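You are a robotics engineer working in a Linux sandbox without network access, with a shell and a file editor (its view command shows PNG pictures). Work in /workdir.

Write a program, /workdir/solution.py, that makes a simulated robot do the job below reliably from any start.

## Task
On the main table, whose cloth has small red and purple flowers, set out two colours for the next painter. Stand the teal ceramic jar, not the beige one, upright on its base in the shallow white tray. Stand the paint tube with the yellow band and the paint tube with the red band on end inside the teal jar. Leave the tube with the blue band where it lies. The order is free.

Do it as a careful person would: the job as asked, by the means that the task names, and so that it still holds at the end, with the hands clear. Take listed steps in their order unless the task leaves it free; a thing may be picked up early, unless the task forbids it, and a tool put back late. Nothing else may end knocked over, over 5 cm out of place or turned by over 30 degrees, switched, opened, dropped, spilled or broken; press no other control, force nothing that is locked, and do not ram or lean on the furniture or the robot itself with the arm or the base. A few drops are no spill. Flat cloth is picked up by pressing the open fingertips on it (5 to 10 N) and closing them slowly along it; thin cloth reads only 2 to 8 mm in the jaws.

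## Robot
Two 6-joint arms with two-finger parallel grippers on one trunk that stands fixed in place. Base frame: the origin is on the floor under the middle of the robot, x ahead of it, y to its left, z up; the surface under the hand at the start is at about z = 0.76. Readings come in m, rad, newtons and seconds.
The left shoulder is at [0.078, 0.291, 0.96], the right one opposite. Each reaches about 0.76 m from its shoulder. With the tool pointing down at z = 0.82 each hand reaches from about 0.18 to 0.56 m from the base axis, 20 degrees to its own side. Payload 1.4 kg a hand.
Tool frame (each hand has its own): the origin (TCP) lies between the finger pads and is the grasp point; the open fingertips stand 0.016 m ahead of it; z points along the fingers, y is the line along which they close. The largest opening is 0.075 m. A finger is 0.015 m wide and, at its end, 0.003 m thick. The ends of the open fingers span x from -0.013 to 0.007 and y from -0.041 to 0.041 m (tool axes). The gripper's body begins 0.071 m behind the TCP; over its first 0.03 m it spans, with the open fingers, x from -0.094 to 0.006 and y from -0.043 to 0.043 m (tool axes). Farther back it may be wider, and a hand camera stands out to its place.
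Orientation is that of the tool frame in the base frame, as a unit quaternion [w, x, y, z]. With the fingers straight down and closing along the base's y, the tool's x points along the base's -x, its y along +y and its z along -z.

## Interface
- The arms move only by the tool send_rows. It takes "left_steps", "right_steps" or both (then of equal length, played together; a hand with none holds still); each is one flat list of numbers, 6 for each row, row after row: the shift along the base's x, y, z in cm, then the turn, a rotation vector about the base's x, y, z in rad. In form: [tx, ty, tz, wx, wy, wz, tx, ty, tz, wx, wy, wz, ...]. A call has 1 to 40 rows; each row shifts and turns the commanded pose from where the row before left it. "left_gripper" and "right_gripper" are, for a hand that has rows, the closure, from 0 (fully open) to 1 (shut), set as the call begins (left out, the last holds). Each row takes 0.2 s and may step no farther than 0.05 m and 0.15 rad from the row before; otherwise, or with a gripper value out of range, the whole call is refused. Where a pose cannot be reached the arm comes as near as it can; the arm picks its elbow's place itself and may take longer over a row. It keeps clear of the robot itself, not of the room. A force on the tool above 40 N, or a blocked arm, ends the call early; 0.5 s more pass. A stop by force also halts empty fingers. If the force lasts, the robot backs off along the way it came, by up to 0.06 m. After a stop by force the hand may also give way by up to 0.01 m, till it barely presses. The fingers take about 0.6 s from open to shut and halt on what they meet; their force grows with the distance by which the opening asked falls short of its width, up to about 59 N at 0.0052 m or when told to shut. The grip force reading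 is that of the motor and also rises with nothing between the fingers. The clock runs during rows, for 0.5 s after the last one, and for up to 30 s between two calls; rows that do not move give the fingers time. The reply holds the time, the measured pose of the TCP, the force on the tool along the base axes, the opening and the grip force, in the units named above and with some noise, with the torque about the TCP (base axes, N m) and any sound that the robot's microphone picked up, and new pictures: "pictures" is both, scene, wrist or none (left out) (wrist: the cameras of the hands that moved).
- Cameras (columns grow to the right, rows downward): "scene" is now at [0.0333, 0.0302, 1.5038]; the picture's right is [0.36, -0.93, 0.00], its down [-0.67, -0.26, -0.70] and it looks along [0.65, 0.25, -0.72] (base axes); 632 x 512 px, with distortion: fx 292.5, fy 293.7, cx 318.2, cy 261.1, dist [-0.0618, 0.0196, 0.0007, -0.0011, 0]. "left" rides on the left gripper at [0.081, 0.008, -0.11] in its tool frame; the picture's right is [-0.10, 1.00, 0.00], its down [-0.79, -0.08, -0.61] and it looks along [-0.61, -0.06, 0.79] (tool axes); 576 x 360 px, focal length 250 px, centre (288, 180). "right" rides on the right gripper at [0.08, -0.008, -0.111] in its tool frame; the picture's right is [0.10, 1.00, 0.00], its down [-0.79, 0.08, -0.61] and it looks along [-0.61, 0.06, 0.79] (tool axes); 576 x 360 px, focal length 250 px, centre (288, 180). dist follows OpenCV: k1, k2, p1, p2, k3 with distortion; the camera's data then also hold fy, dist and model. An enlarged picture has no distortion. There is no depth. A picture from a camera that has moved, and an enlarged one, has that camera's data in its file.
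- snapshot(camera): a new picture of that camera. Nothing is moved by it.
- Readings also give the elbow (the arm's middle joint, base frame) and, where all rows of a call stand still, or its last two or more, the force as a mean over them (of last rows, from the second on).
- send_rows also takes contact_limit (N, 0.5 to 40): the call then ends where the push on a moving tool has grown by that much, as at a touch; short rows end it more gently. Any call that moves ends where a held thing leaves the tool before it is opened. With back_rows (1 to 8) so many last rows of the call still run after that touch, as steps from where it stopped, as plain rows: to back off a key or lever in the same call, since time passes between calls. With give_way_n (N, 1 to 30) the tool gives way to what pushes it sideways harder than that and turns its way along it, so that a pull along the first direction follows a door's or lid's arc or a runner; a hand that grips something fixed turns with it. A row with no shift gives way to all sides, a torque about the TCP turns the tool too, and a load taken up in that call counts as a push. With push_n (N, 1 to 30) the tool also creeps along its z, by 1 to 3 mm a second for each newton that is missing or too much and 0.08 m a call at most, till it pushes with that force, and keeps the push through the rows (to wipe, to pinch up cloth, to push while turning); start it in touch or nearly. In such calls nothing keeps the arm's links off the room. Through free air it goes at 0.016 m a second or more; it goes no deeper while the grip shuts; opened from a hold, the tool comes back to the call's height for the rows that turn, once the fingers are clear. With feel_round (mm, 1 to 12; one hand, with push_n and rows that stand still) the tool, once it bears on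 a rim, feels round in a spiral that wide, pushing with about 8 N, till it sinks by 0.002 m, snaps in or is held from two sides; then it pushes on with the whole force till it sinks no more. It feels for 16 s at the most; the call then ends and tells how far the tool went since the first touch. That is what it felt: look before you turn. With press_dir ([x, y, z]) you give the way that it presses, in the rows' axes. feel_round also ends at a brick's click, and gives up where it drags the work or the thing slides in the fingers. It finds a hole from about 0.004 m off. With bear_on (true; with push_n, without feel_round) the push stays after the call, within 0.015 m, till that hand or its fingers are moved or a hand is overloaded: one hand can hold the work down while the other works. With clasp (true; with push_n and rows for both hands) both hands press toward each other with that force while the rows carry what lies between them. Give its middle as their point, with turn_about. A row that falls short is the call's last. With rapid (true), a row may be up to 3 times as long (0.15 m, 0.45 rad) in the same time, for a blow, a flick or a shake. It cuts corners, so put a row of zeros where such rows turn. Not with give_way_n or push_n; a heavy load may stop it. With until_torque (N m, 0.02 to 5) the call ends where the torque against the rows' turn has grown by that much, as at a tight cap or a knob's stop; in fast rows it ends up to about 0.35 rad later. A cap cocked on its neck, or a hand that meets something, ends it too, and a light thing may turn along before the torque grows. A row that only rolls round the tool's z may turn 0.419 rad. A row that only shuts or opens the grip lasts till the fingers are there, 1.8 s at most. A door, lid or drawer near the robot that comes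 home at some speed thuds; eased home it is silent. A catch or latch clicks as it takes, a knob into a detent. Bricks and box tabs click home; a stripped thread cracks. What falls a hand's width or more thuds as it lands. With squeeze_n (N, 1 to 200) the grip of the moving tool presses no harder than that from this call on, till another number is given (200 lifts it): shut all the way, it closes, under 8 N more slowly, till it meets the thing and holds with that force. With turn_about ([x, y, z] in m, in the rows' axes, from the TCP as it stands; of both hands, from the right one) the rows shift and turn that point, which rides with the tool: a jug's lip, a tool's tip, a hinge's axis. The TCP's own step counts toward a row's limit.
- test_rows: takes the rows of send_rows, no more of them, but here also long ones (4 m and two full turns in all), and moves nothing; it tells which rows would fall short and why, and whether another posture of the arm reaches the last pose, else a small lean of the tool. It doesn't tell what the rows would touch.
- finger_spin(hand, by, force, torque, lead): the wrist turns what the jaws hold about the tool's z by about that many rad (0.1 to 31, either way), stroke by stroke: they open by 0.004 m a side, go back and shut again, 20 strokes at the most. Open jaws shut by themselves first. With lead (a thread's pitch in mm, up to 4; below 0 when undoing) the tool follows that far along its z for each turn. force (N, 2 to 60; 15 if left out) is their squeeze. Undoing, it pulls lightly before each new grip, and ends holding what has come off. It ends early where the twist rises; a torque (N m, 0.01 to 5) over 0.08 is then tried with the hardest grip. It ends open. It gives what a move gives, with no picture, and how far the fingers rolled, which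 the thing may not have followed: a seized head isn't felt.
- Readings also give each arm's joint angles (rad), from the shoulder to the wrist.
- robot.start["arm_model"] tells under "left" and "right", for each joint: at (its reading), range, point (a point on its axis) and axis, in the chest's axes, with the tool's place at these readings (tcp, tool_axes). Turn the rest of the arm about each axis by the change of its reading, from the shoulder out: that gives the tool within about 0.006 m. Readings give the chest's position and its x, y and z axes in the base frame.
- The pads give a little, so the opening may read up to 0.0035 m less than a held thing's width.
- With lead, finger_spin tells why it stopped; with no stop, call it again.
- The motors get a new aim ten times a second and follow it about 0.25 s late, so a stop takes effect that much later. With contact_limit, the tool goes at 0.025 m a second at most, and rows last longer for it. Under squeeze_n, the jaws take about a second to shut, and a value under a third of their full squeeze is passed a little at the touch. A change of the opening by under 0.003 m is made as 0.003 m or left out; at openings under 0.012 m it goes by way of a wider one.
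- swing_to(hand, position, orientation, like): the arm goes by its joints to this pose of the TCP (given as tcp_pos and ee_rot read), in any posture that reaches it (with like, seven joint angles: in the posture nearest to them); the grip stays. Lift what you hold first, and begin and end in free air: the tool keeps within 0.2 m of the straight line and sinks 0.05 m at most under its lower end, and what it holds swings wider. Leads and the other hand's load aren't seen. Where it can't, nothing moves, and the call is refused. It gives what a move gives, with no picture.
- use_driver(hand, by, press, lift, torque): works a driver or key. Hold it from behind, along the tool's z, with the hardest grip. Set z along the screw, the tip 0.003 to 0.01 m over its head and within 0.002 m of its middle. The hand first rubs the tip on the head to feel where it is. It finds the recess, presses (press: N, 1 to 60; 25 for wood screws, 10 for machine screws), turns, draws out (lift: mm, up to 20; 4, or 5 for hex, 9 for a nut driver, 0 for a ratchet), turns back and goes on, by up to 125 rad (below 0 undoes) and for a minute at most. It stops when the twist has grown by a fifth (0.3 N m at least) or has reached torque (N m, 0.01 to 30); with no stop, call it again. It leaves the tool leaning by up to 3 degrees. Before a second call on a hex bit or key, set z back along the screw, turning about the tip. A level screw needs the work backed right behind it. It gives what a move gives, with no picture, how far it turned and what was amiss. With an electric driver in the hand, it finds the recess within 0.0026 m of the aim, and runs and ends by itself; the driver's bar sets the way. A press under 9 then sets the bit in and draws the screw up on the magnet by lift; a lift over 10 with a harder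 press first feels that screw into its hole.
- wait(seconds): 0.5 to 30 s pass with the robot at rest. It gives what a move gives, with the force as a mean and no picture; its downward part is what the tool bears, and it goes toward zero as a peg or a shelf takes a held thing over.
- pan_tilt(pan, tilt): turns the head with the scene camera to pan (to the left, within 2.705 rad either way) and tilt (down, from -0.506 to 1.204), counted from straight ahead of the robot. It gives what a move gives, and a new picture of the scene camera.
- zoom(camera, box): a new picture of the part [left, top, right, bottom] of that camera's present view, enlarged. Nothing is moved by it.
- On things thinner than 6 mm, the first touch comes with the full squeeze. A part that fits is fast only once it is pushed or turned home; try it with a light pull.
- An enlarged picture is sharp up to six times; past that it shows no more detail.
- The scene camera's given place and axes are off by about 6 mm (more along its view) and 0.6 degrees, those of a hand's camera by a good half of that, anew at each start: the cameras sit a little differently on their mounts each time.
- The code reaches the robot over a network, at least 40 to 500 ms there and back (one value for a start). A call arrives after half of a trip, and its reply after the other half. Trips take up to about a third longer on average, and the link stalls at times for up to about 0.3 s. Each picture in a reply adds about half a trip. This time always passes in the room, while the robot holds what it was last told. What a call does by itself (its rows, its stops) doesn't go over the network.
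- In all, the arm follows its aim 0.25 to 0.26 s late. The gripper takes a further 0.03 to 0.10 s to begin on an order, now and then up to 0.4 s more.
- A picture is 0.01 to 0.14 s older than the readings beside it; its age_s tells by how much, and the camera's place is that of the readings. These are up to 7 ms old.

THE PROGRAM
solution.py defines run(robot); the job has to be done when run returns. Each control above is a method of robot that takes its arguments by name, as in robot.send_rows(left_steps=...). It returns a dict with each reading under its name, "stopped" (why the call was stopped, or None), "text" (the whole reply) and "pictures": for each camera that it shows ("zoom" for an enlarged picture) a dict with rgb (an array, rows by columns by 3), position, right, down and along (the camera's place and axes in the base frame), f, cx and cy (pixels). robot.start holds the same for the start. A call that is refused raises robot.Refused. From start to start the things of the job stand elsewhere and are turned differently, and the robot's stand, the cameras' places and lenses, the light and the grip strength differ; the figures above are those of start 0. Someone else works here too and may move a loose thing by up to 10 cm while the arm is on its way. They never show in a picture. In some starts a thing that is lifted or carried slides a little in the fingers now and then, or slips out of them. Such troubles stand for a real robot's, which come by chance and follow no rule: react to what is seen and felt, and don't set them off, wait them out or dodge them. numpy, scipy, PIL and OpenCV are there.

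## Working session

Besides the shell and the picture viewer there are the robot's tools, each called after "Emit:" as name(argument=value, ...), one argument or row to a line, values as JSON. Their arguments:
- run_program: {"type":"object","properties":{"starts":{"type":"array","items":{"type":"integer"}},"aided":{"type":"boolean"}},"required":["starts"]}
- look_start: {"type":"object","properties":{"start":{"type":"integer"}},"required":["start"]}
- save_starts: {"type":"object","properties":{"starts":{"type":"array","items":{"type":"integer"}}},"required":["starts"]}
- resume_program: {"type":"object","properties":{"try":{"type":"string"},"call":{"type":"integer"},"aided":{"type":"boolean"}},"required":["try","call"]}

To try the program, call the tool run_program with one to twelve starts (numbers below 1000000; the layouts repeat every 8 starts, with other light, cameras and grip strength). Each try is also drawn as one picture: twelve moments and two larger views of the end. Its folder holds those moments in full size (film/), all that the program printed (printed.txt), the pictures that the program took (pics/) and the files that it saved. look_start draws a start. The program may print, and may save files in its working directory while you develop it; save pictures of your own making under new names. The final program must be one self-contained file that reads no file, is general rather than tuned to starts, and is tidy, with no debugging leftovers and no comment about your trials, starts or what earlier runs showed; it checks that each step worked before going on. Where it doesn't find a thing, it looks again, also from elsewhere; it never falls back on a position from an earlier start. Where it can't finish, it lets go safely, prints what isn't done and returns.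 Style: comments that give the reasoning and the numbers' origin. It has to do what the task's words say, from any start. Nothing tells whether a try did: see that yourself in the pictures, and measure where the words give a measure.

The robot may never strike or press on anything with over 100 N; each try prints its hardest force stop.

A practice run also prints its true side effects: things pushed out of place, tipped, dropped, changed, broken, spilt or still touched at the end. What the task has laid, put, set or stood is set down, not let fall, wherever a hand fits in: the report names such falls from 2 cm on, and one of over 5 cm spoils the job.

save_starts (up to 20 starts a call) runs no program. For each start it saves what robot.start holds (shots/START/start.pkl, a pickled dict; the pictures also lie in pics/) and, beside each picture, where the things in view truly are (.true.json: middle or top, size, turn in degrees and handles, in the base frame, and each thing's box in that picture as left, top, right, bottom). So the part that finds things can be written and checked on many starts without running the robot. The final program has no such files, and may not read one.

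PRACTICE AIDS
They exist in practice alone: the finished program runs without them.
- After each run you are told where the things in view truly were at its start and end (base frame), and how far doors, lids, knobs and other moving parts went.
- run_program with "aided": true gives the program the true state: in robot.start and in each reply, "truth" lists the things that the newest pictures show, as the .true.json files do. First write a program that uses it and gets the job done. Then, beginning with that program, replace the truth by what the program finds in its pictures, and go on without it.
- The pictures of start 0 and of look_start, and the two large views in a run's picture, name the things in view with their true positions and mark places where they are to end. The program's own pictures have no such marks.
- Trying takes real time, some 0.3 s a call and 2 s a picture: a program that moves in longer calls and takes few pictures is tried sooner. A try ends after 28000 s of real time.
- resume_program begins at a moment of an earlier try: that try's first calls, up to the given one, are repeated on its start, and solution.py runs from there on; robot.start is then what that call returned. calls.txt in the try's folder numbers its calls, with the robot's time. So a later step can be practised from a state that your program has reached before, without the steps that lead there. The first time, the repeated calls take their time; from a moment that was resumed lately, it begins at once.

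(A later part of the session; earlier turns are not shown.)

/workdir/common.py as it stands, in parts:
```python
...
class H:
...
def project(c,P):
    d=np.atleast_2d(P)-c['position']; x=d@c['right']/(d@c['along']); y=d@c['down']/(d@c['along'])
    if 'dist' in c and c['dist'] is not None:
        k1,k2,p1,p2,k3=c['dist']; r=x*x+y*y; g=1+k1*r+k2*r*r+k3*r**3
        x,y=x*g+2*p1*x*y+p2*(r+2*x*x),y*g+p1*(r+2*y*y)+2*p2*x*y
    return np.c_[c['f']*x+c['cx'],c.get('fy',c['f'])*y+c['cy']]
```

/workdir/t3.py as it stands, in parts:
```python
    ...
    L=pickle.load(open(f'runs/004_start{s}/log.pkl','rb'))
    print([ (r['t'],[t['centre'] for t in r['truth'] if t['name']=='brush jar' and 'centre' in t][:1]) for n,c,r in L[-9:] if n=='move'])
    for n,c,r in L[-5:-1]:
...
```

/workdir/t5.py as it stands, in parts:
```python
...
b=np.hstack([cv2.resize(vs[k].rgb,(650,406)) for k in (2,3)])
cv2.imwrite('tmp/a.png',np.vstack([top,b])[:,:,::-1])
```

```bash
mkdir -p /workdir/src; cd /workdir/src; cat > a_base.py <<'EOF'
import copy
import itertools

import cv2
import numpy as np
from scipy.optimize import least_squares
from scipy.spatial.transform import Rotation

TABLE = 0.76                      # height of the cloth, from the robot's data sheet
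UP = np.array([0.0, 0.0, 1.0])
HANDS = ("left", "right")
deg = np.radians
norm = np.linalg.norm


class Retry(Exception):
    """A step did not work out; the table is looked at afresh before another go."""


# ---------------------------------------------------------------- geometry

def unit(v):
    return np.asarray(v, float) / norm(v)


def turn(rotvec):
    return cv2.Rodrigues(np.asarray(rotvec, float))[0]


def rotvec(R):
    return Rotation.from_matrix(R).as_rotvec()


def heading(angle):
    return np.array([np.cos(angle), np.sin(angle), 0.0])


def bearing(v):
    return np.arctan2(v[1], v[0])


class Pose:
    """A place p and axes R (columns). a @ b chains poses; a(points) maps points."""

    def __init__(self, p=(0, 0, 0), R=np.eye(3)):
        self.p, self.R = np.array(p, float), np.array(R, float)

    def __call__(self, points):
        return np.asarray(points, float) @ self.R.T + self.p

    def __matmul__(self, other):
        return Pose(self(other.p), self.R @ other.R)

    def inv(self):
        return Pose(-self.R.T @ self.p, self.R.T)

    def moved(self, shift, spin=(0, 0, 0)):
        return Pose(self.p + shift, turn(spin) @ self.R)

    def plus(self, step):
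        return self.moved(step[:3], step[3:])

    def minus(self, other):
        """The shift and turn (base axes) that lead from other to this pose."""
        return np.r_[self.p - other.p, rotvec(self.R @ other.R.T)]


def tool_axes(azimuth, tilt, side=0.0):
    """Fingers down, swung by tilt towards azimuth and by side round that direction."""
    return turn(UP * azimuth) @ turn([side, 0, 0]) @ turn([0, -tilt, 0]) @ np.diag([-1.0, 1, -1])


def ring(radius, z, count=48):
    a = np.linspace(0, 2 * np.pi, count, endpoint=False)
    return np.c_[radius * np.cos(a), radius * np.sin(a), np.full(count, z)]


EOF
cat > b_view.py <<'EOF'
# ---------------------------------------------------------------- pictures

class View:
    """A picture without distortion, and the pose of its camera (right, down, along)."""

    def __init__(self, picture):
        axes = np.c_[picture["right"], picture["down"], picture["along"]]
        self.pose = Pose(picture["position"], Rotation.from_matrix(axes).as_matrix())
        self.K = np.array([[picture["f"], 0, picture["cx"] - 0.5],
                           [0, picture.get("fy", picture["f"]), picture["cy"] - 0.5],
                           [0, 0, 1]])
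        self.rgb = np.ascontiguousarray(picture["rgb"])
        if picture.get("dist") is not None:
            self.rgb = cv2.undistort(self.rgb, self.K, np.array(picture["dist"], float))
        self.size = self.rgb.shape[1::-1]
        self.cues = {}

    def project(self, points):
        d = (np.asarray(points) - self.pose.p) @ self.pose.R @ self.K.T
        return d[..., :2] / np.maximum(d[..., 2:], 1e-3)

    def shows(self, pixels, border=0):
        return np.all((pixels >= border) & (pixels <= np.array(self.size) - 1 - border), axis=-1)

    def rays(self, pixels):
        pixels = np.asarray(pixels, float)
        ones = np.ones(pixels.shape[:-1] + (1,))
        return np.concatenate([pixels, ones], -1) @ np.linalg.inv(self.K).T @ self.pose.R.T

    def at_height(self, pixels, z):
        d = self.rays(pixels)
        return self.pose.p + d * (z - self.pose.p[2]) / d[..., 2:]

    def homography(self, z):
        """From (x, y) on the level plane at height z to pixels."""
        return self.K @ self.pose.R.T @ np.c_[[1, 0, 0], [0, 1, 0], UP * z - self.pose.p]

    def cue(self, name):
        """How much each pixel shows a colour, 0 to about 1, whatever the light."""
        if not self.cues:
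            rgb = cv2.GaussianBlur(self.rgb.astype(np.float32), (0, 0), 0.8)
            # The bright, nearly grey pixels are cloth or wall: they give white.
            flat = rgb[::4, ::4].reshape(-1, 3)
            low, high = flat.min(1), flat.max(1)
            pale = flat[(low >= np.percentile(low, 70)) & (high < 1.35 * low + 5)]
            rgb /= np.median(pale, 0) if len(pale) > 50 else np.percentile(high, 90)
            r, g, b = cv2.split(rgb)
            top = rgb.max(2)
            scale = np.maximum(top, 0.3)          # no colour is read from dark noise
            self.cues = {"red": (r - np.maximum(g, b) - np.abs(g - b)) / scale,
                         "yellow": (np.minimum(r, g) - b - np.abs(r - g)) / scale,
                         "blue": (b - np.maximum(r, g)) / scale,
                         "teal": np.minimum((np.minimum(g, b) - r) / scale, 0.3) / 0.3,
                         "black": 1 - top / 0.6}
            self.cues = {k: np.clip(c, 0, 1) for k, c in self.cues.items()}
            self.cues["white"] = rgb.min(2)
        return self.cues[name]

    def sample(self, name, pixels):
        """A cue's values at pixels; 0 outside the picture."""
        grid = np.clip(pixels, -99, 9999).astype(np.float32).reshape(-1, pixels.shape[-2], 2)
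        return cv2.remap(self.cue(name), grid, None, cv2.INTER_LINEAR).reshape(pixels.shape[:-1])

    def blobs(self, name, level):
        """Middles and areas (pixels) of the patches of a colour."""
        mask = cv2.morphologyEx((self.cue(name) > level).astype(np.uint8), cv2.MORPH_CLOSE,
                                np.ones((5, 5), np.uint8))
        _, _, stats, middles = cv2.connectedComponentsWithStats(mask)
        return zip(middles[1:], stats[1:, cv2.CC_STAT_AREA])

    def pixel_size(self, point):
        return (point - self.pose.p) @ self.pose.R[:, 2] / self.K[0, 0]


def vertex(a, b, c):
    """Where the parabola through three equally spaced values peaks, from the middle one."""
    return np.clip((a - c) / (2 * (a - 2 * b + c) - 1e-9), -0.5, 0.5)


class Cloth:
    """A flat map of the flowered cloth, by which a hand's camera finds its true pose."""

    CELLS = np.array([[0, 0.001, 0.15], [0.001, 0, -0.65], [0, 0, 1]])   # 1 mm a cell
    SIZE = (1300, 1000)

    def __init__(self, views):
        self.map = np.zeros(self.SIZE[::-1], np.float32)
        self.known = np.zeros(self.SIZE[::-1], np.uint8)
        for view in views:
            grey = view.cue("white")
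            warped, inside = (self.from_above(view, a, TABLE) for a in (grey, np.ones_like(grey)))
            blend = cv2.distanceTransform((inside > 0.999).astype(np.uint8), cv2.DIST_L2, 3) / 20
            blend = np.where(self.known, np.minimum(blend, 1), blend > 0)
            self.map += blend * (warped - self.map)
            self.known |= inside > 0.999

    @classmethod
    def from_above(cls, view, image, z):
        return cv2.warpPerspective(image, view.homography(z) @ cls.CELLS, cls.SIZE,
                                   flags=cv2.INTER_LINEAR | cv2.WARP_INVERSE_MAP)

    def cut_out(self, view, points):
        """Forget the part of the map that a thing hides in view: it is not flat cloth."""
        shadow = view.at_height(view.project(points), TABLE)
        cells = np.c_[shadow[:, :2], np.ones(len(shadow))] @ np.linalg.inv(self.CELLS).T
        cv2.fillConvexPoly(self.known, cv2.convexHull(cells[:, :2].astype(np.int32)), 0)

    def match(self, view, scale, half, reach):
        """Points of the cloth, and the pixels at which view shows them."""
        back = np.linalg.inv(view.homography(TABLE) @ self.CELLS)
        expected, known = (cv2.warpPerspective(a, back, view.size,
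                                               flags=cv2.INTER_LINEAR | cv2.WARP_INVERSE_MAP)
                           for a in (self.map, self.known.astype(np.float32)))
        rays = view.rays(np.dstack(np.meshgrid(*map(np.arange, view.size))))
        known *= rays[..., 2] < -0.2 * norm(rays, axis=2)    # not at a grazing angle
        seen, expected, known = (
            cv2.resize(a, None, fx=scale, fy=scale, interpolation=cv2.INTER_AREA)
            for a in (view.cue("white"), expected, known))
        usable = cv2.erode((known > 0.99).astype(np.uint8), np.ones((2 * half + 1,) * 2, np.uint8),
                           borderValue=0)
        corners = cv2.goodFeaturesToTrack(expected, 250, 0.02, 0.8 * half, mask=usable,
                                          blockSize=half)
        pairs = []
        for x, y in [] if corners is None else corners[:, 0].astype(int):
            x0, y0 = max(x - half - reach, 0), max(y - half - reach, 0)
            score = cv2.matchTemplate(seen[y0:y + half + reach + 1, x0:x + half + reach + 1],
                                      expected[y - half:y + half + 1, x - half:x + half + 1],
                                      cv2.TM_CCOEFF_NORMED)
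            _, best, _, (i, j) = cv2.minMaxLoc(score)
            if best > 0.75 and 0 < i < score.shape[1] - 1 and 0 < j < score.shape[0] - 1:
                pairs.append([[x, y], [x0 + half + i + vertex(*score[j, i - 1:i + 2]),
                                       y0 + half + j + vertex(*score[j - 1:j + 2, i])]])
        pairs = (np.reshape(pairs, (-1, 2, 2)) + 0.5) / scale - 0.5
        return view.at_height(pairs[:, 0], TABLE), pairs[:, 1]

    def locate(self, view):
        """Put view.pose right. Returns the matches, or None if too little cloth shows."""
        guess, trial = view.pose, copy.copy(view)

        def misfit(step):
            trial.pose = guess.plus(step)
            return np.r_[(trial.project(points) - pixels).ravel(), step[:3] / 0.02, step[3:] / 0.1]

        # The first search spans 56 px, which is 12 degrees; then the fine ones follow.
        for scale, half, reach in ((0.5, 10, 28), (1, 13, 7), (1, 13, 3)):
            points, pixels = self.match(trial, scale, half, reach)
            if len(points) >= 8 and scale < 1:
                agree = cv2.findHomography(trial.project(points), pixels, cv2.RANSAC, 3.0)[1]
                points, pixels = points[agree.ravel() > 0], pixels[agree.ravel() > 0]
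            if len(points) < 8:
                return None
            step = least_squares(misfit, trial.pose.minus(guess), loss="cauchy",
                                 f_scale=0.5 / scale ** 2, x_scale=[1, 1, 1, 4, 4, 4]).x
            good = norm(misfit(step)[:-6].reshape(-1, 2), axis=1) < 1.2
        if good.sum() < 20 or np.ptp(pixels[good, 0]) < 200:
            return None
        view.pose = trial.pose
        return points[good], pixels[good]


EOF
cat > c_things.py <<'EOF'
# ---------------------------------------------------------------- the things

def along_outline(corners, count):
    """Points spread evenly along a closed outline."""
    closed = np.vstack([corners, corners[:1]])
    run = np.r_[0, np.cumsum(norm(np.diff(closed, axis=0), axis=1))]
    at = np.linspace(0, run[-1], count, endpoint=False)
    return np.stack([np.interp(at, run, c) for c in closed.T], 1)


def silhouette(points, pixels, count):
    hull = cv2.convexHull(pixels.astype(np.float32), returnPoints=False).ravel()
    return along_outline(points[hull], count)


class Thing:
    """A rigid shape with a pose, which is fitted to the colour edges in pictures."""

    pose = None
    quality = 0.0     # the share of the outline in view at which an edge was found

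    def outlines(self, view):
        """Yields (cue, closed outline in the thing's frame, which of its points to use)."""
        raise NotImplementedError

    def edges(self, view, reach):
        """Looks across the outline, up to reach metres each way, for the cue's edge."""
        reach = int(np.clip(reach / view.pixel_size(self.pose.p), 2, 60))
        steps = np.arange(-reach - 4, reach + 5)
        for cue, points, use in self.outlines(view):
            pixels = view.project(self.pose(points))
            ahead = np.roll(pixels, -1, 0) - np.roll(pixels, 1, 0)
            outward = np.c_[ahead[:, 1], -ahead[:, 0]] / (norm(ahead, axis=1)[:, None] + 1e-9)
            outward *= np.sign(cv2.contourArea(pixels.astype(np.float32), oriented=True))
            lines = pixels[:, None] + steps[:, None] * outward[:, None]
            use = use & view.shows(pixels, 5)
            profile = view.sample(cue, lines)
            # The fall of the cue over four pixels; of two edges the nearer is preferred.
            fall = profile[:, :-4] - profile[:, 4:] + profile[:, 1:-3] - profile[:, 3:-1]
            fall *= view.shows(lines[:, 4:]) * (1 - 0.4 * (steps[2:-2] / (reach + 2)) ** 2)
            row, k = np.arange(len(fall)), fall[:, 1:-1].argmax(1) + 1
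            offset = steps[k + 2] + vertex(fall[row, k - 1], fall[row, k], fall[row, k + 1])
            found = pixels + offset[:, None] * outward
            # An edge against something black may be a finger in front: it counts less.
            weight = np.where(view.sample("black", found + 4 * outward) > 0.35, 0.35, 1.0)
            hit = use & (fall[row, k] > 0.2)
            yield points[hit], found[hit], outward[hit], weight[hit], use.sum()

    def fit(self, views, slack, reaches=(0.008, 0.004, 0.002, 0.0015)):
        """Fits the pose. slack: how far it may shift and turn, along and about base axes."""
        start, slack = self.pose, np.array(slack, float) + 1e-9
        x = np.zeros(6)

        def gaps(pose):
            return np.concatenate([((view.project(pose(points)) - found) * outward).sum(1)
                                   * view.pixel_size(start.p)
                                   for view, points, found, outward, _, _ in edges])

        def misfit(x):
            # Cauchy's loss, so that false and hidden edges have little say.
            gap = gaps(start.plus(x * slack)) / (0.25 * reach)
            return np.r_[weight * np.sign(gap) * np.sqrt(np.log1p(gap ** 2)), 0.5 * x]

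        self.quality = 0.0
        for reach in reaches:
            edges = [(view,) + e for view in views for e in self.edges(view, reach)]
            if sum(len(e[1]) for e in edges) < 12:
                self.pose = start
                return 0.0
            weight = np.concatenate([e[4] for e in edges])
            x = least_squares(misfit, x, method="lm", max_nfev=100).x
            self.pose = start.plus(x * slack)
        self.quality = (np.abs(gaps(self.pose)) < 0.001).sum() / sum(e[5] for e in edges)
        return self.quality


ON_TABLE = (0.03, 0.03, 0, 0, 0, 0.5)      # slack of a thing that rests on a level top


class Jar(Thing):
    """The teal jar; origin under the middle of its base, z along its axis.

    The sizes are measured in enlarged pictures.
    """

    HEIGHT, TOP, FOOT, WALL, FLOOR = 0.13, 0.044, 0.038, 0.003, 0.004
    name = "teal jar"

    def corners(self):
        return np.vstack([ring(self.FOOT, 0.001), ring(self.TOP, self.HEIGHT)])

    def outlines(self, view):
        corners = self.corners()
        yield "teal", silhouette(corners, view.project(self.pose(corners)), 120), np.ones(120, bool)

    def middle(self):
        return self.pose(UP * self.HEIGHT / 2)

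    def guesses(self, view):
        for pixel, area in view.blobs("teal", 0.6):
            spot = view.at_height(pixel, TABLE + self.HEIGHT / 2)
            if 0.3 < area * view.pixel_size(spot) ** 2 / (2 * self.TOP * self.HEIGHT) < 2:
                yield Pose(spot - UP * self.HEIGHT / 2)


class Tube(Thing):
    """A paint tube; origin in the middle of its crimped end, x to the cap, y along the crimp.

    The sizes are measured in enlarged pictures. The body is round at the shoulder and
    flattens evenly into the crimp.
    """

    LENGTH, SHOULDER, BAND, CAP = 0.104, 0.084, (0.041, 0.066), (0.089, 0.103)
    RADIUS, CAP_RADIUS, CRIMP = 0.0115, 0.0073, (0.0175, 0.001)
    REST, SLOPE = 0.003, deg(6)      # lying, it rests on its shoulder and its crimp

    def __init__(self, colour):
        self.colour, self.name = colour, colour + " tube"

    def section(self, s, angles=np.linspace(0, 2 * np.pi, 48, endpoint=False)):
        wide, thick = (np.interp(s, (0.004, self.SHOULDER), (c, self.RADIUS)) for c in self.CRIMP)
        return np.c_[np.full(len(angles), s), wide * np.cos(angles), thick * np.sin(angles)]

    def cap(self):
        return np.vstack([ring(self.CAP_RADIUS, s, 16)[:, [2, 0, 1]] for s in self.CAP])

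    def corners(self):
        return np.vstack([self.section(0), self.section(self.SHOULDER), self.cap()])

    def middle(self):
        return self.pose([np.mean(self.BAND), 0, 0])

    def outlines(self, view):
        near, far = (self.section(s) for s in self.BAND)
        normal = np.cross(np.roll(near + far, -1, 0) - np.roll(near + far, 1, 0), far - near)
        facing = ((self.pose.inv()(view.pose.p) - near) * normal).sum(1) > 0
        if 8 < facing.sum() < len(facing):
            first = np.flatnonzero(facing & ~np.roll(facing, 1))[0]
            arc = (first + np.arange(facing.sum())) % len(facing)
            yield (self.colour, along_outline(np.vstack([near[arc], far[arc[::-1]]]), 60),
                   np.ones(60, bool))
        # The cap has a clear edge only where it stands out past the body.
        cap = silhouette(self.cap(), view.project(self.pose(self.cap())), 36)
        body = view.project(self.pose(self.corners()[:96])).astype(np.float32)
        body = cv2.convexHull(body)
        yield "black", cap, np.array([cv2.pointPolygonTest(body, tuple(p), True) < -2
                                      for p in view.project(self.pose(cap))])

    def lying(self, spot, yaw):
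        """The pose of a tube that lies with its band at spot, the cap towards yaw."""
        R = turn(UP * yaw) @ turn([0, -self.SLOPE, 0])
        return Pose([*(spot - R[:, 0] * np.mean(self.BAND))[:2], TABLE + self.REST], R)

    def guesses(self, view):
        # Points on the upper side: two rows of white label, and the black cap.
        top = np.linspace(0.3, 0.7, 5) * np.pi
        label = np.vstack([self.section(s, top) for s in (0.02, 0.03, 0.072, 0.078)])
        cap = np.c_[np.linspace(0.093, 0.101, 5), np.zeros(5), np.zeros(5)]
        for pixel, area in view.blobs(self.colour, 0.5):
            spot = view.at_height(pixel, TABLE + 0.013)
            if 0.25 < area * view.pixel_size(spot) ** 2 / 0.025 ** 2 < 2:
                poses = [self.lying(spot, yaw) for yaw in deg(np.arange(0, 360, 5))]
                scores = [view.sample("black", view.project(p(cap))).mean()
                          + np.minimum(view.sample("white", view.project(p(label))), 0.9).mean()
                          for p in poses]
                if max(scores) > 1.0:
                    yield poses[int(np.argmax(scores))]


class Tray(Thing):
    """The white tray; origin under its middle, x along its length.

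    White on white, it is known by its rim: a thin bright line above shaded walls.
    The sizes are those of that line, measured in enlarged pictures.
    """

    HALF, HEIGHT, FLOOR = np.array([0.0985, 0.0685]), 0.025, 0.003
    name = "white tray"

    def corners(self):
        x, y = self.HALF + 0.002
        return np.array(list(itertools.product((-x, x), (-y, y), (0, self.HEIGHT))))

    def middle(self):
        return self.pose(UP * self.HEIGHT / 2)

    def rim(self, count):
        """Points on the straight parts of the rim, and the outward direction at each."""
        points, outward = [], []
        for axis, sign in itertools.product((0, 1), (-1, 1)):
            side = np.full((count, 3), self.HEIGHT)
            side[:, axis] = sign * self.HALF[axis]
            side[:, 1 - axis] = np.linspace(-1, 1, count) * (self.HALF[1 - axis] - 0.015)
            points.append(side)
            outward.append(np.tile(sign * np.eye(3)[axis], (count, 1)))
        return np.vstack(points), np.vstack(outward)

    def edges(self, view, reach):
        points, outward = self.rim(25)
        step = 0.0005
        offsets = np.arange(-round(reach / step) - 7, round(reach / step) + 8) * step
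        lines = view.project(self.pose(points[:, None] + offsets[:, None] * outward[:, None]))
        profile = view.sample("white", lines)
        ridge = profile[:, 6:-6] - np.maximum(profile[:, :-12], profile[:, 12:])
        row, k = np.arange(len(ridge)), ridge[:, 1:-1].argmax(1) + 1
        found = lines[row, k + 6]
        across = view.project(self.pose(points + 0.001 * np.cross(UP, outward)))
        across -= view.project(self.pose(points))
        normal = np.c_[across[:, 1], -across[:, 0]] / (norm(across, axis=1)[:, None] + 1e-9)
        use = view.shows(found, 5)
        hit = use & (ridge[row, k] > 0.03)
        yield points[hit], found[hit], normal[hit], np.ones(hit.sum()), use.sum()

    def guesses(self, view):
        """The best places for a rectangle of thin bright lines with a plain inside."""
        grey = Cloth.from_above(view, view.cue("white"), TABLE + self.HEIGHT)
        ridge = cv2.morphologyEx(grey, cv2.MORPH_TOPHAT, np.ones((7, 7), np.uint8))
        ink = cv2.morphologyEx(grey, cv2.MORPH_BLACKHAT, np.ones((15, 15), np.uint8))
        ridge, ink = (cv2.resize(np.minimum(a / 0.12, 1), None, fx=0.25, fy=0.25,
                                 interpolation=cv2.INTER_AREA) for a in (ridge, ink))
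        points = self.rim(60)[0]
        inside = np.array(list(itertools.product(*(np.arange(0.025 - h, h - 0.025, 0.003)
                                                   for h in self.HALF), [0])))
        found = []
        for yaw in deg(np.arange(0, 180, 3)):
            score = 0
            for image, where, sign in ((ridge, points, 1), (ink, inside, -1)):
                kernel = np.zeros((65, 65), np.float32)      # cells of 4 mm
                cells = np.rint(where @ turn(UP * yaw).T / 0.004).astype(int) + 32
                kernel[cells[:, 0], cells[:, 1]] = 1
                score = score + sign * cv2.filter2D(image, -1, kernel / kernel.sum())
            _, best, _, cell = cv2.minMaxLoc(score)
            spot = Cloth.CELLS @ [4 * cell[0] + 1.5, 4 * cell[1] + 1.5, 1]
            found.append((best, Pose([spot[0], spot[1], TABLE], turn(UP * yaw))))
        for _, pose in sorted(found, key=lambda f: -f[0])[:3]:
            yield pose


EOF
cd ..; cat > t7.py <<'EOF'
import pickle,time,glob
for f in ('a_base','b_view','c_things'): exec(open(f'src/{f}.py').read())
np.set_printoptions(precision=1,suppress=True,linewidth=150)
def draw(view,things,im=None):
    im=view.rgb.copy() if im is None else im
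    for t in things:
        if isinstance(t,Tray): L=[t.rim(25)[0]]
        else: L=[p[u] for c,p,u in t.outlines(view)]
        if isinstance(t,Tube): L.append(t.section(0))
        for P in L:
            for u,v in view.project(t.pose(P)): cv2.circle(im,(int(round(u*4)),int(round(v*4))),3,(255,0,255),-1,shift=2)
    return im
if __name__=='__main__':
  ims=[]
  for f in sorted(glob.glob('runs/00[45]*/log.pkl')):
    L=pickle.load(open(f,'rb')); print(f)
    tiles=[View(r['pictures']['zoom']) for n,c,r in L if n=='tile']
    for t in (Jar(),Tray(),Tube('yellow'),Tube('red'),Tube('blue')):
        out=[]; t0=time.time()
        for v in tiles:
            for g in t.guesses(v):
                t.pose=g; q=t.fit(tiles,ON_TABLE); out.append((q,t.pose))
        out.sort(key=lambda o:-o[0]); t.pose=out[0][1]
        print('  ',t.name,1000*t.middle(),round(np.degrees(bearing(t.pose.R[:,0])),1),[round(float(q),2) for q,p in out],round(time.time()-t0,2))
EOF
python3 t7.py
```

```text
runs/004_start0/log.pkl
   teal jar [776.4 161.8 825. ] -32.1 [0.86, 0.09, 0.0] 0.36
   white tray [576.5 161.  772.5] 90.0 [0.81, 0.62, 0.62, 0.62, 0.59, 0.39, 0.39, 0.39, 0.32, 0.29, 0.14, 0.1] 3.42Traceback (most recent call last):
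  File "/workdir/t7.py", line 23, in <module>
    out.sort(key=lambda o:-o[0]); t.pose=out[0][1]
                                         ~~~^^^
IndexError: list index out of range
```

```bash
cd /workdir; cat > t8.py <<'EOF'
from t7 import *
np.set_printoptions(precision=2)
for f in sorted(glob.glob('runs/00[45]*/log.pkl')):
    L=pickle.load(open(f,'rb'))
    v=[View(r['pictures']['zoom']) for n,c,r in L if n=='zoom'][0]
    for c in('yellow','red','blue'):
        b=[(p,a) for p,a in v.blobs(c,.4) if a>100]
        print(f[5:15],c,[(round(a*v.pixel_size(v.at_height(p,.773))**2/.025**2,2),round(float(v.sample(c,p[None]+np.random.randn(50,2)*4).mean()),2),v.rgb[int(p[1]),int(p[0])].tolist()) for p,a in b][:6])
EOF
python3 t8.py
```

```text
004_start0 yellow [(np.float64(0.45), 0.49, [205, 201, 74]), (np.float64(0.12), 0.43, [209, 203, 96])]
004_start0 red [(np.float64(0.7), 0.6, [181, 58, 55])]
004_start0 blue [(np.float64(0.35), 0.52, [61, 71, 152]), (np.float64(0.22), 0.51, [64, 73, 154])]
004_start1 yellow [(np.float64(0.46), 0.51, [235, 219, 82]), (np.float64(0.12), 0.42, [233, 217, 96])]
004_start1 red [(np.float64(0.72), 0.61, [206, 68, 62])]
004_start1 blue [(np.float64(0.35), 0.5, [77, 80, 162]), (np.float64(0.22), 0.54, [70, 77, 160])]
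004_start4 yellow [(np.float64(0.44), 0.5, [200, 180, 64]), (np.float64(0.11), 0.43, [199, 177, 75])]
004_start4 red [(np.float64(0.67), 0.61, [177, 55, 48])]
004_start4 blue [(np.float64(0.33), 0.52, [52, 55, 122]), (np.float64(0.21), 0.52, [64, 67, 131])]
004_start7 yellow [(np.float64(0.44), 0.53, [255, 253, 108]), (np.float64(0.12), 0.42, [255, 252, 121])]
004_start7 red [(np.float64(0.63), 0.58, [239, 79, 72])]
004_start7 blue [(np.float64(0.33), 0.51, [71, 79, 176]), (np.float64(0.2), 0.52, [88, 96, 192])]
005_start3 yellow [(np.float64(0.43), 0.49, [201, 198, 77]), (np.float64(0.11), 0.43, [205, 201, 98])]
005_start3 red [(np.float64(0.65), 0.58, [178, 59, 56])]
005_start3 blue [(np.float64(0.33), 0.51, [56, 64, 140]), (np.float64(0.21), 0.52, [63, 72, 149])]
```

```bash
cd /workdir; python3 - <<'EOF'
s=open('src/c_things.py').read()
a=s.index("        # Points on the upper side"); b=s.index("class Tray")
s=s[:a]+'''        # Points on the upper side: the band, the white label on both sides of it, the cap.
        top = np.linspace(0.25, 0.75, 5) * np.pi
        band = np.vstack([self.section(s, top) for s in (0.046, 0.054, 0.061)])
        label = np.vstack([self.section(s, top) for s in (0.012, 0.03, 0.072, 0.078)])
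        cap = np.c_[np.linspace(0.093, 0.101, 5), np.zeros(5), np.zeros(5)]
        # Glare splits the band at a high level, flowers join it at a low one: try both.
        for pixel, area in [b for level in (0.28, 0.48) for b in view.blobs(self.colour, level)]:
            spot = view.at_height(pixel, TABLE + 0.013)
            if 0.25 < area * view.pixel_size(spot) ** 2 / 0.025 ** 2 < 1.5:
                poses = [self.lying(spot, yaw) for yaw in deg(np.arange(0, 360, 5))]
                black, white, colour = (
                    view.sample(cue, view.project([p(points) for p in poses])).clip(0, most).mean(1)
                    for cue, points, most in (("black", cap, 0.6), ("white", label, 0.9),
                                              (self.colour, band, 0.5)))
                best = np.argmax(black + white + colour)
                if black[best] > 0.3 and white[best] > 0.55 and colour[best] > 0.3:
                    yield poses[best]


'''+s[b:]
open('src/c_things.py','w').write(s)
EOF
python3 t7.py
```

```text
runs/004_start0/log.pkl
   teal jar [776.4 161.8 825. ] -32.1 [0.86, 0.09, 0.0] 0.37
   white tray [576.5 161.  772.5] 90.0 [0.81, 0.62, 0.62, 0.62, 0.59, 0.39, 0.39, 0.39, 0.32, 0.29, 0.14, 0.1] 3.17
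   yellow tube [511.  -48.3 768.6] -173.9 [0.83, 0.83, 0.83, 0.83, 0.83, 0.83] 0.41
   red tube [511.3 -97.3 768.6] 177.9 [0.8, 0.8, 0.8, 0.8, 0.8, 0.8, 0.8, 0.8] 0.5
   blue tube [ 511.5 -146.7  768.6] 169.5 [0.69, 0.69, 0.69, 0.69, 0.69] 0.44
runs/004_start1/log.pkl
   teal jar [773.6 223.7 825. ] 47.0 [0.69, 0.0] 0.21
   white tray [571.6 222.5 772.5] 89.9 [0.81, 0.81, 0.71, 0.29, 0.27, 0.25, 0.15, 0.0, 0.0, 0.0, 0.0, 0.0] 2.99
   yellow tube [504.7  11.8 768.6] -173.6 [0.88, 0.88, 0.88, 0.87, 0.87, 0.87, 0.87, 0.87] 0.47
   red tube [504.8 -37.4 768.6] 178.5 [0.85, 0.85, 0.85, 0.85, 0.85, 0.85, 0.84, 0.84] 0.48
   blue tube [504.7 -87.1 768.6] 170.1 [0.69, 0.69, 0.69, 0.69, 0.69, 0.69] 0.48
runs/004_start4/log.pkl
   teal jar [786.9 162.3 825. ] -33.9 [0.88, 0.0] 0.19
   white tray [587.6 162.7 772.5] 90.0 [0.86, 0.84, 0.84, 0.82, 0.53, 0.49, 0.48, 0.35, 0.35, 0.18, 0.15, 0.08] 3.05
   yellow tube [521.2 -46.3 768.6] -174.0 [0.79, 0.79, 0.79, 0.79] 0.27
   red tube [521.3 -95.2 768.6] 177.5 [0.81, 0.81, 0.81, 0.81, 0.81, 0.81] 0.48
   blue tube [ 521.9 -144.6  768.6] 169.2 [0.59, 0.58] 0.15
runs/004_start7/log.pkl
   teal jar [776.8 161.9 825. ] -2.1 [0.8, 0.12, 0.0] 0.25
   white tray [580.5 163.3 772.5] 89.6 [0.51, 0.49, 0.49, 0.4, 0.4, 0.39, 0.34, 0.31, 0.29, 0.22, 0.15, 0.14] 2.94
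   yellow tube [512.9 -44.2 768.6] -174.1 [0.78, 0.78, 0.78, 0.78, 0.78, 0.78, 0.78, 0.77] 0.51
   red tube [512.7 -92.7 768.6] 177.2 [0.77, 0.77, 0.77, 0.77, 0.77, 0.77, 0.77, 0.77] 0.61
   blue tube [ 512.4 -141.1  768.6] 168.9 [0.65, 0.65] 0.25
runs/005_start3/log.pkl
   teal jar [766.  154.3 825. ] -2.8 [0.86, 0.1, 0.0] 0.26
   white tray [571.  156.  772.5] 89.7 [0.62, 0.62, 0.62, 0.62, 0.45, 0.42, 0.41, 0.33, 0.22, 0.17, 0.1, 0.0] 3.05
   yellow tube [504.1 -52.1 768.6] -174.1 [0.79, 0.79, 0.79, 0.79] 0.29
   red tube [ 504.2 -100.8  768.6] 177.3 [0.8, 0.8, 0.8, 0.8, 0.8, 0.8, 0.8] 0.56
   blue tube [ 504.4 -149.7  768.6] 169.0 [0.61, 0.61] 0.19
```

```bash
cd /workdir; cat > t8.py <<'EOF'
from t7 import *
def level(scene,located):
    C=scene[0].pose.p; starts=[v.pose for v,_,_ in located]
    def misfit(x):
        out=[x[:2]/.02]
        for k,(v,P,uv) in enumerate(located):
            v.pose=starts[k].plus(x[2+6*k:8+6*k]); d=(P-C)@turn([x[0],x[1],0]).T
            out.append((v.project(C+d*(TABLE-C[2])/d[:,2:])-uv).ravel())
        return np.concatenate(out)
    x=least_squares(misfit,np.zeros(2+6*len(located)),loss='cauchy',f_scale=.5,x_scale=.002).x
    r=np.sqrt(np.mean(misfit(x)**2))
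    for v in scene: v.pose=v.pose.moved(0,[x[0],x[1],0])
    return np.degrees(x[:2]).round(2).tolist(),round(r,3)
def load(f):
    L=pickle.load(open(f,'rb'))
    tiles=[View(r['pictures']['zoom']) for n,c,r in L if n=='tile']; zs=[View(r['pictures']['zoom']) for n,c,r in L if n=='zoom'][:2]
    things=[Jar(),Tray(),Tube('yellow'),Tube('red'),Tube('blue')]
    for t in things:
        out=[]
        for v in tiles:
            for g in t.guesses(v): t.pose=g; q=t.fit(tiles,ON_TABLE); out.append((q,t.pose))
        t.pose=max(out,key=lambda o:o[0])[1]
    cl=Cloth(tiles)
    for t in things: cl.cut_out(tiles[0],t.pose(t.corners()))
    loc=[];pairs=[]
    for n,c,r in L:
        if n=='vzoom': pairs.append((View(r['pictures']['zoom']),loc[-1][0]))
        for h in HANDS:
            if n in('move','view') and h in r['pictures']:
                v=View(r['pictures'][h]); o=cl.locate(v)
                if o: loc.append((v,*o))
    print(f,len(loc),level(tiles+zs,loc))
    for z,v in pairs: z.pose=v.pose
    for t in things: t.fit(tiles+zs,ON_TABLE,(.016,.008,.004,.002,.0015))
    truth={}
    for n,c,r in L[:8]:
        for t in r.get('truth',[]):
            if 'centre' in t: truth.setdefault(t['name'],np.array(t['centre']))
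    return tiles,zs,[l[0] for l in loc],[z for z,v in pairs],things,truth
if __name__=='__main__':
  D=[]
  for f in sorted(glob.glob('runs/00[45]*/log.pkl')):
    tiles,zs,hv,hz,things,truth=d=load(f); D.append(d)
    T=np.array([truth[k][:2] for k in('brush jar','paint tray','lemon yellow paint tube','cadmium red paint tube','ultramarine paint tube')])
    M=np.array([(t.pose([.052,0,0]) if isinstance(t,Tube) else t.middle())[:2] for t in things])
    a=(T-T.mean(0))@[1,1j]; b=(M-M.mean(0))@[1,1j]; k=(a.conj()@b)/(a.conj()@a)
    print('  scale',round(abs(k),4),'rot',round(np.degrees(np.angle(k)),2),'res',1000*(b-k*a).real,1000*(b-k*a).imag,'q',[round(float(t.quality),2) for t in things])
  pickle.dump(D,open('tmp/D.pkl','wb'))
  d=D[-1]; ims=[cv2.resize(draw(v,d[4]),(576,360)) for v in d[3]]
  d=D[3]; ims+=[draw(d[1][1],d[4])[100:460,:576],draw(d[0][0],d[4])[100:460,:576],draw(D[2][2][-1],D[2][4][:2])]
  cv2.imwrite('tmp/a.png',np.vstack([np.hstack(ims[k:k+2]) for k in(0,2,4)])[:,:,::-1])
EOF
python3 t8.py
```

```text
runs/004_start0/log.pkl 11 ([-0.03, -0.02], np.float64(0.155))Traceback (most recent call last):
  File "/workdir/t8.py", line 44, in <module>
    T=np.array([truth[k][:2] for k in('brush jar','paint tray','lemon yellow paint tube','cadmium red paint tube','ultramarine paint tube')])
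                ~~~~~^^^
KeyError: 'paint tray'
```

View /workdir/tmp/a.png

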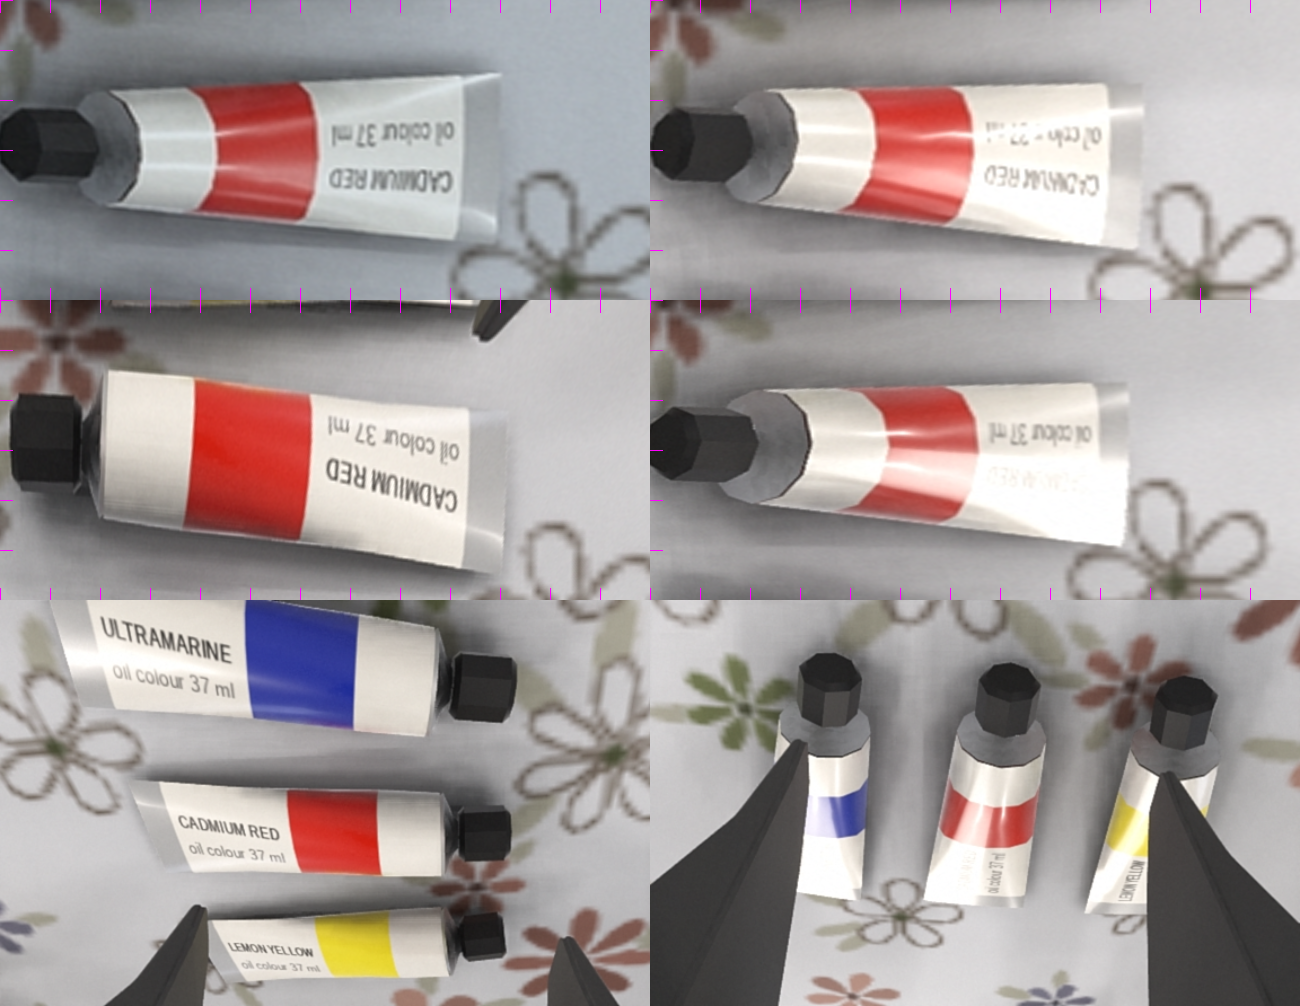

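```bash
cd /workdir; rm tmp/a.png; sed -i 's/for n,c,r in L\[:8\]:/for n,c,r in L:/' t8.py; python3 t8.py
```

```text
runs/004_start0/log.pkl 11 ([-0.03, -0.02], np.float64(0.155))
  scale 1.0004 rot -0.22 res [ 0.3  0.2 -0.7 -0.1  0.2] [ 0.6 -0.9 -0.3  0.6  0. ] q [0.87, 0.89, 0.83, 0.82, 0.69]
runs/004_start1/log.pkl 10 ([-0.64, -0.41], np.float64(0.188))
  scale 1.0163 rot -0.12 res [ 0.7 -0.2 -0.7 -0.1  0.3] [ 0.5 -1.  -0.5  0.6  0.3] q [0.75, 0.71, 0.9, 0.93, 0.83]
runs/004_start4/log.pkl 10 ([-0.03, 0.05], np.float64(0.172))
  scale 0.9977 rot -0.39 res [ 0.1  0.4 -0.8 -0.2  0.5] [ 0.4 -0.6 -0.2  0.5 -0.1] q [0.87, 0.74, 0.8, 0.81, 0.62]
runs/004_start7/log.pkl 10 ([-0.39, 0.11], np.float64(0.176))
  scale 0.9851 rot -0.46 res [ 0.1 -0.2 -0.3  0.1  0.3] [-0.3  0.5 -0.6 -0.1  0.5] q [0.87, 0.58, 0.79, 0.75, 0.66]
runs/005_start3/log.pkl 3 ([-0.01, -0.26], np.float64(0.129))
  scale 0.9938 rot -0.5 res [-0.5  1.1 -0.7 -0.2  0.3] [ 0.4 -0.2 -0.3  0.3 -0.2] q [0.89, 0.7, 0.81, 0.8, 0.67]
```

View /workdir/tmp/a.png

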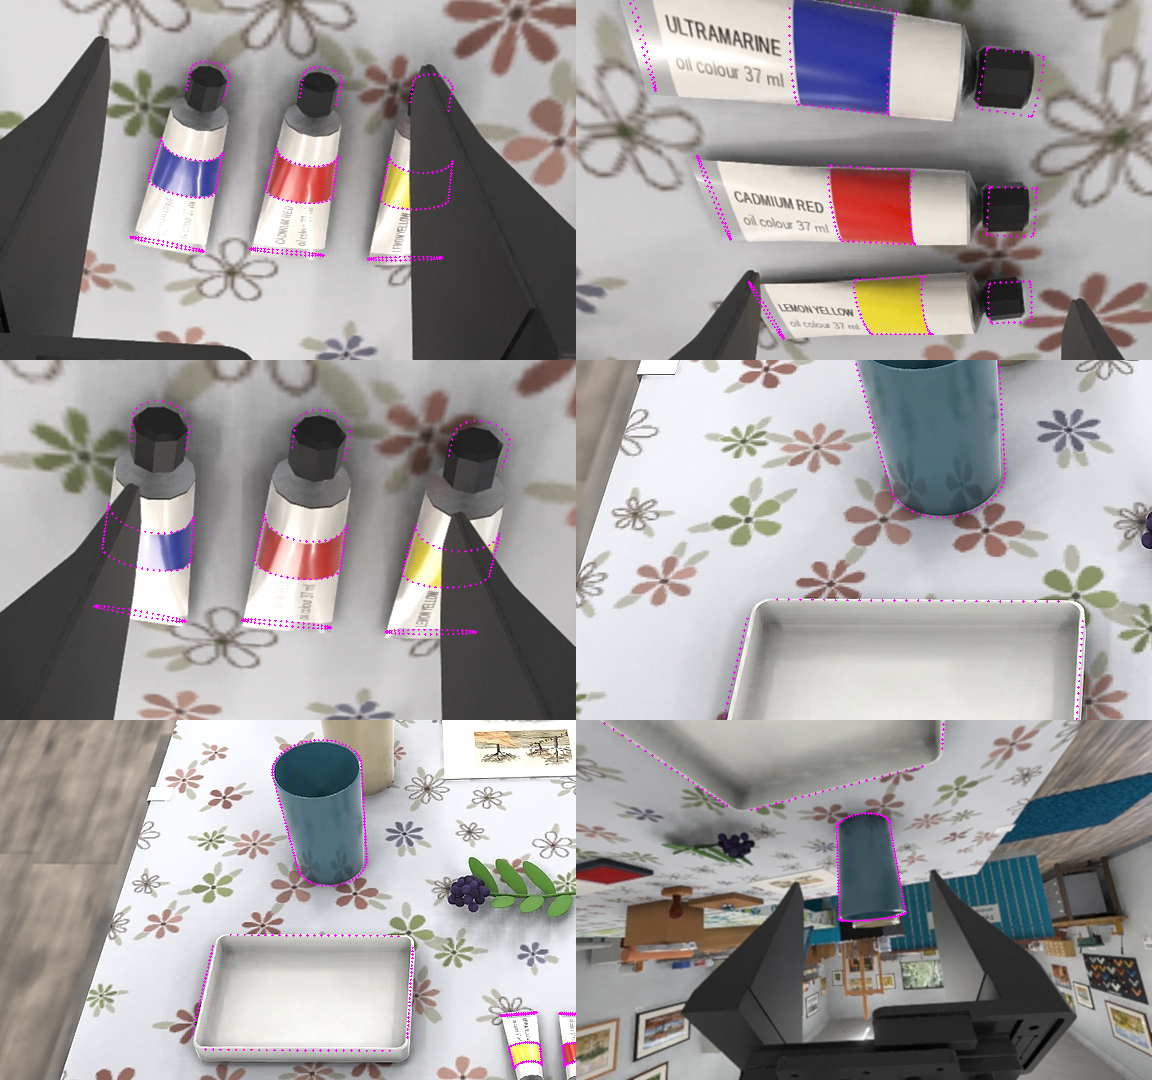

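```bash
cd /workdir; cat > t9.py <<'EOF'
from t7 import *
np.set_printoptions(precision=2)
D=pickle.load(open('tmp/D.pkl','rb'))
S=[1.0004,1.0163,.9977,.9851,.9938]
for d,s in zip(D,S):
    C=d[0][0].pose.p*[1,1,0]+UP*TABLE
    for o in set(d[0]+d[1]+d[2]+d[3]+d[4]): o.pose=Pose(C+(o.pose.p-C)/s,o.pose.R)
def segdist(poly,pts):
    a=poly;b=np.roll(poly,-1,0);ab=b-a
    t=np.clip(((pts[:,None]-a)*ab).sum(2)/((ab*ab).sum(1)+1e-9),0,1); d=pts[:,None]-(a+t[...,None]*ab)
    n=norm(d,axis=2);k=n.argmin(1);i=np.arange(len(pts))
    sg=np.sign(ab[k,0]*d[i,k,1]-ab[k,1]*d[i,k,0]); return n[i,k]*sg*np.sign(cv2.contourArea(poly.astype(np.float32),oriented=True))
def calib(items,setp,x0,posef):
    for it in range(3):
        E=[[(v,[e[1][e[3]>.9] if not isinstance(t,Tube) or k else e[1] for k,e in enumerate(t.edges(v,.003))]) for v in vs] for t,vs in items]
        P0=[t.pose for t,_ in items]; n=len(x0)
        def f(x):
            setp(x[:n]*1e-3); out=[]
            for k,(t,vs) in enumerate(items):
                t.pose=posef(t,P0[k],x[n+3*k:n+3*k+3]*1e-3)
                for v,F in E[k]:
                    for (c,p,u),f_ in zip(t.outlines(v),F):
                        if len(f_): out.append(segdist(v.project(t.pose(p)),f_)*v.pixel_size(t.pose.p)*1000)
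            return np.concatenate(out)
        so=least_squares(f,np.r_[x0,np.zeros(3*len(items))],loss='cauchy',f_scale=.3,diff_step=None,max_nfev=12); x0=so.x[:n]; r=f(so.x)
        print(x0,np.median(abs(r)))
def sj(x): Jar.HEIGHT,Jar.TOP,Jar.FOOT=x
calib([(d[4][0],[d[0][0]]+d[1][1:]+(d[2][-1:] if k<4 else [])) for k,d in enumerate(D)],sj,[130,44,38],lambda t,P,x:P.moved([x[0],x[1],0]))
def st(x): Tube.BAND=(.041,x[0]);Tube.CAP=(x[1],x[2]);Tube.RADIUS,Tube.CAP_RADIUS=x[3:5];Tube.REST=x[5];Tube.SLOPE=x[6]*10
d=D[-1]
calib([(t,d[1]+d[3]) for t in d[4][2:]],st,[66,88,101,11.5,7.2,3,10.5],lambda t,P,x:t.lying(P([np.mean(t.BAND),0,0])+[x[0],x[1],0],bearing(P.R[:,0])+10*x[2]))
ims=[cv2.resize(draw(v,d[4]),(576,360)) for v in d[3][1:]]
cv2.imwrite('tmp/a.png',np.hstack(ims)[:,:,::-1])
for d in D:
    t=d[4][1]; H=Tray.HALF.copy(); 
    for v in [d[0][0]]:
        P,F,_,_,_=next(t.edges(v,.004)); Q=t.pose.inv()(v.at_height(F,TABLE+.025))
        m=[np.median(Q[np.isclose(P[:,a],s*H[a]),a]) for a in(0,1) for s in(-1,1)]
        print('tray',1000*np.array([m[1]-m[0],m[3]-m[2]])/2,len(P))
EOF
python3 t9.py
```

```text
[131.19  42.93  35.61] 0.3694265457135912
[131.51  42.81  35.15] 0.40230283490140456
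[131.59  42.75  35.05] 0.40260511421741474
[ 64.52  87.28 100.03  10.94   6.89   5.1    7.56] 0.2527038328233928
[64.3  87.31 99.9  10.73  6.89  5.31  7.2 ] 0.25559962449428486
[64.27 87.73 99.76 10.77  7.    5.29  7.09] 0.2577555767945497
tray [98. 68.] 83
tray [98.25 68.  ] 96
tray [98.25 68.25] 89
tray [98.25 68.  ] 84
tray [98. 68.] 93
```

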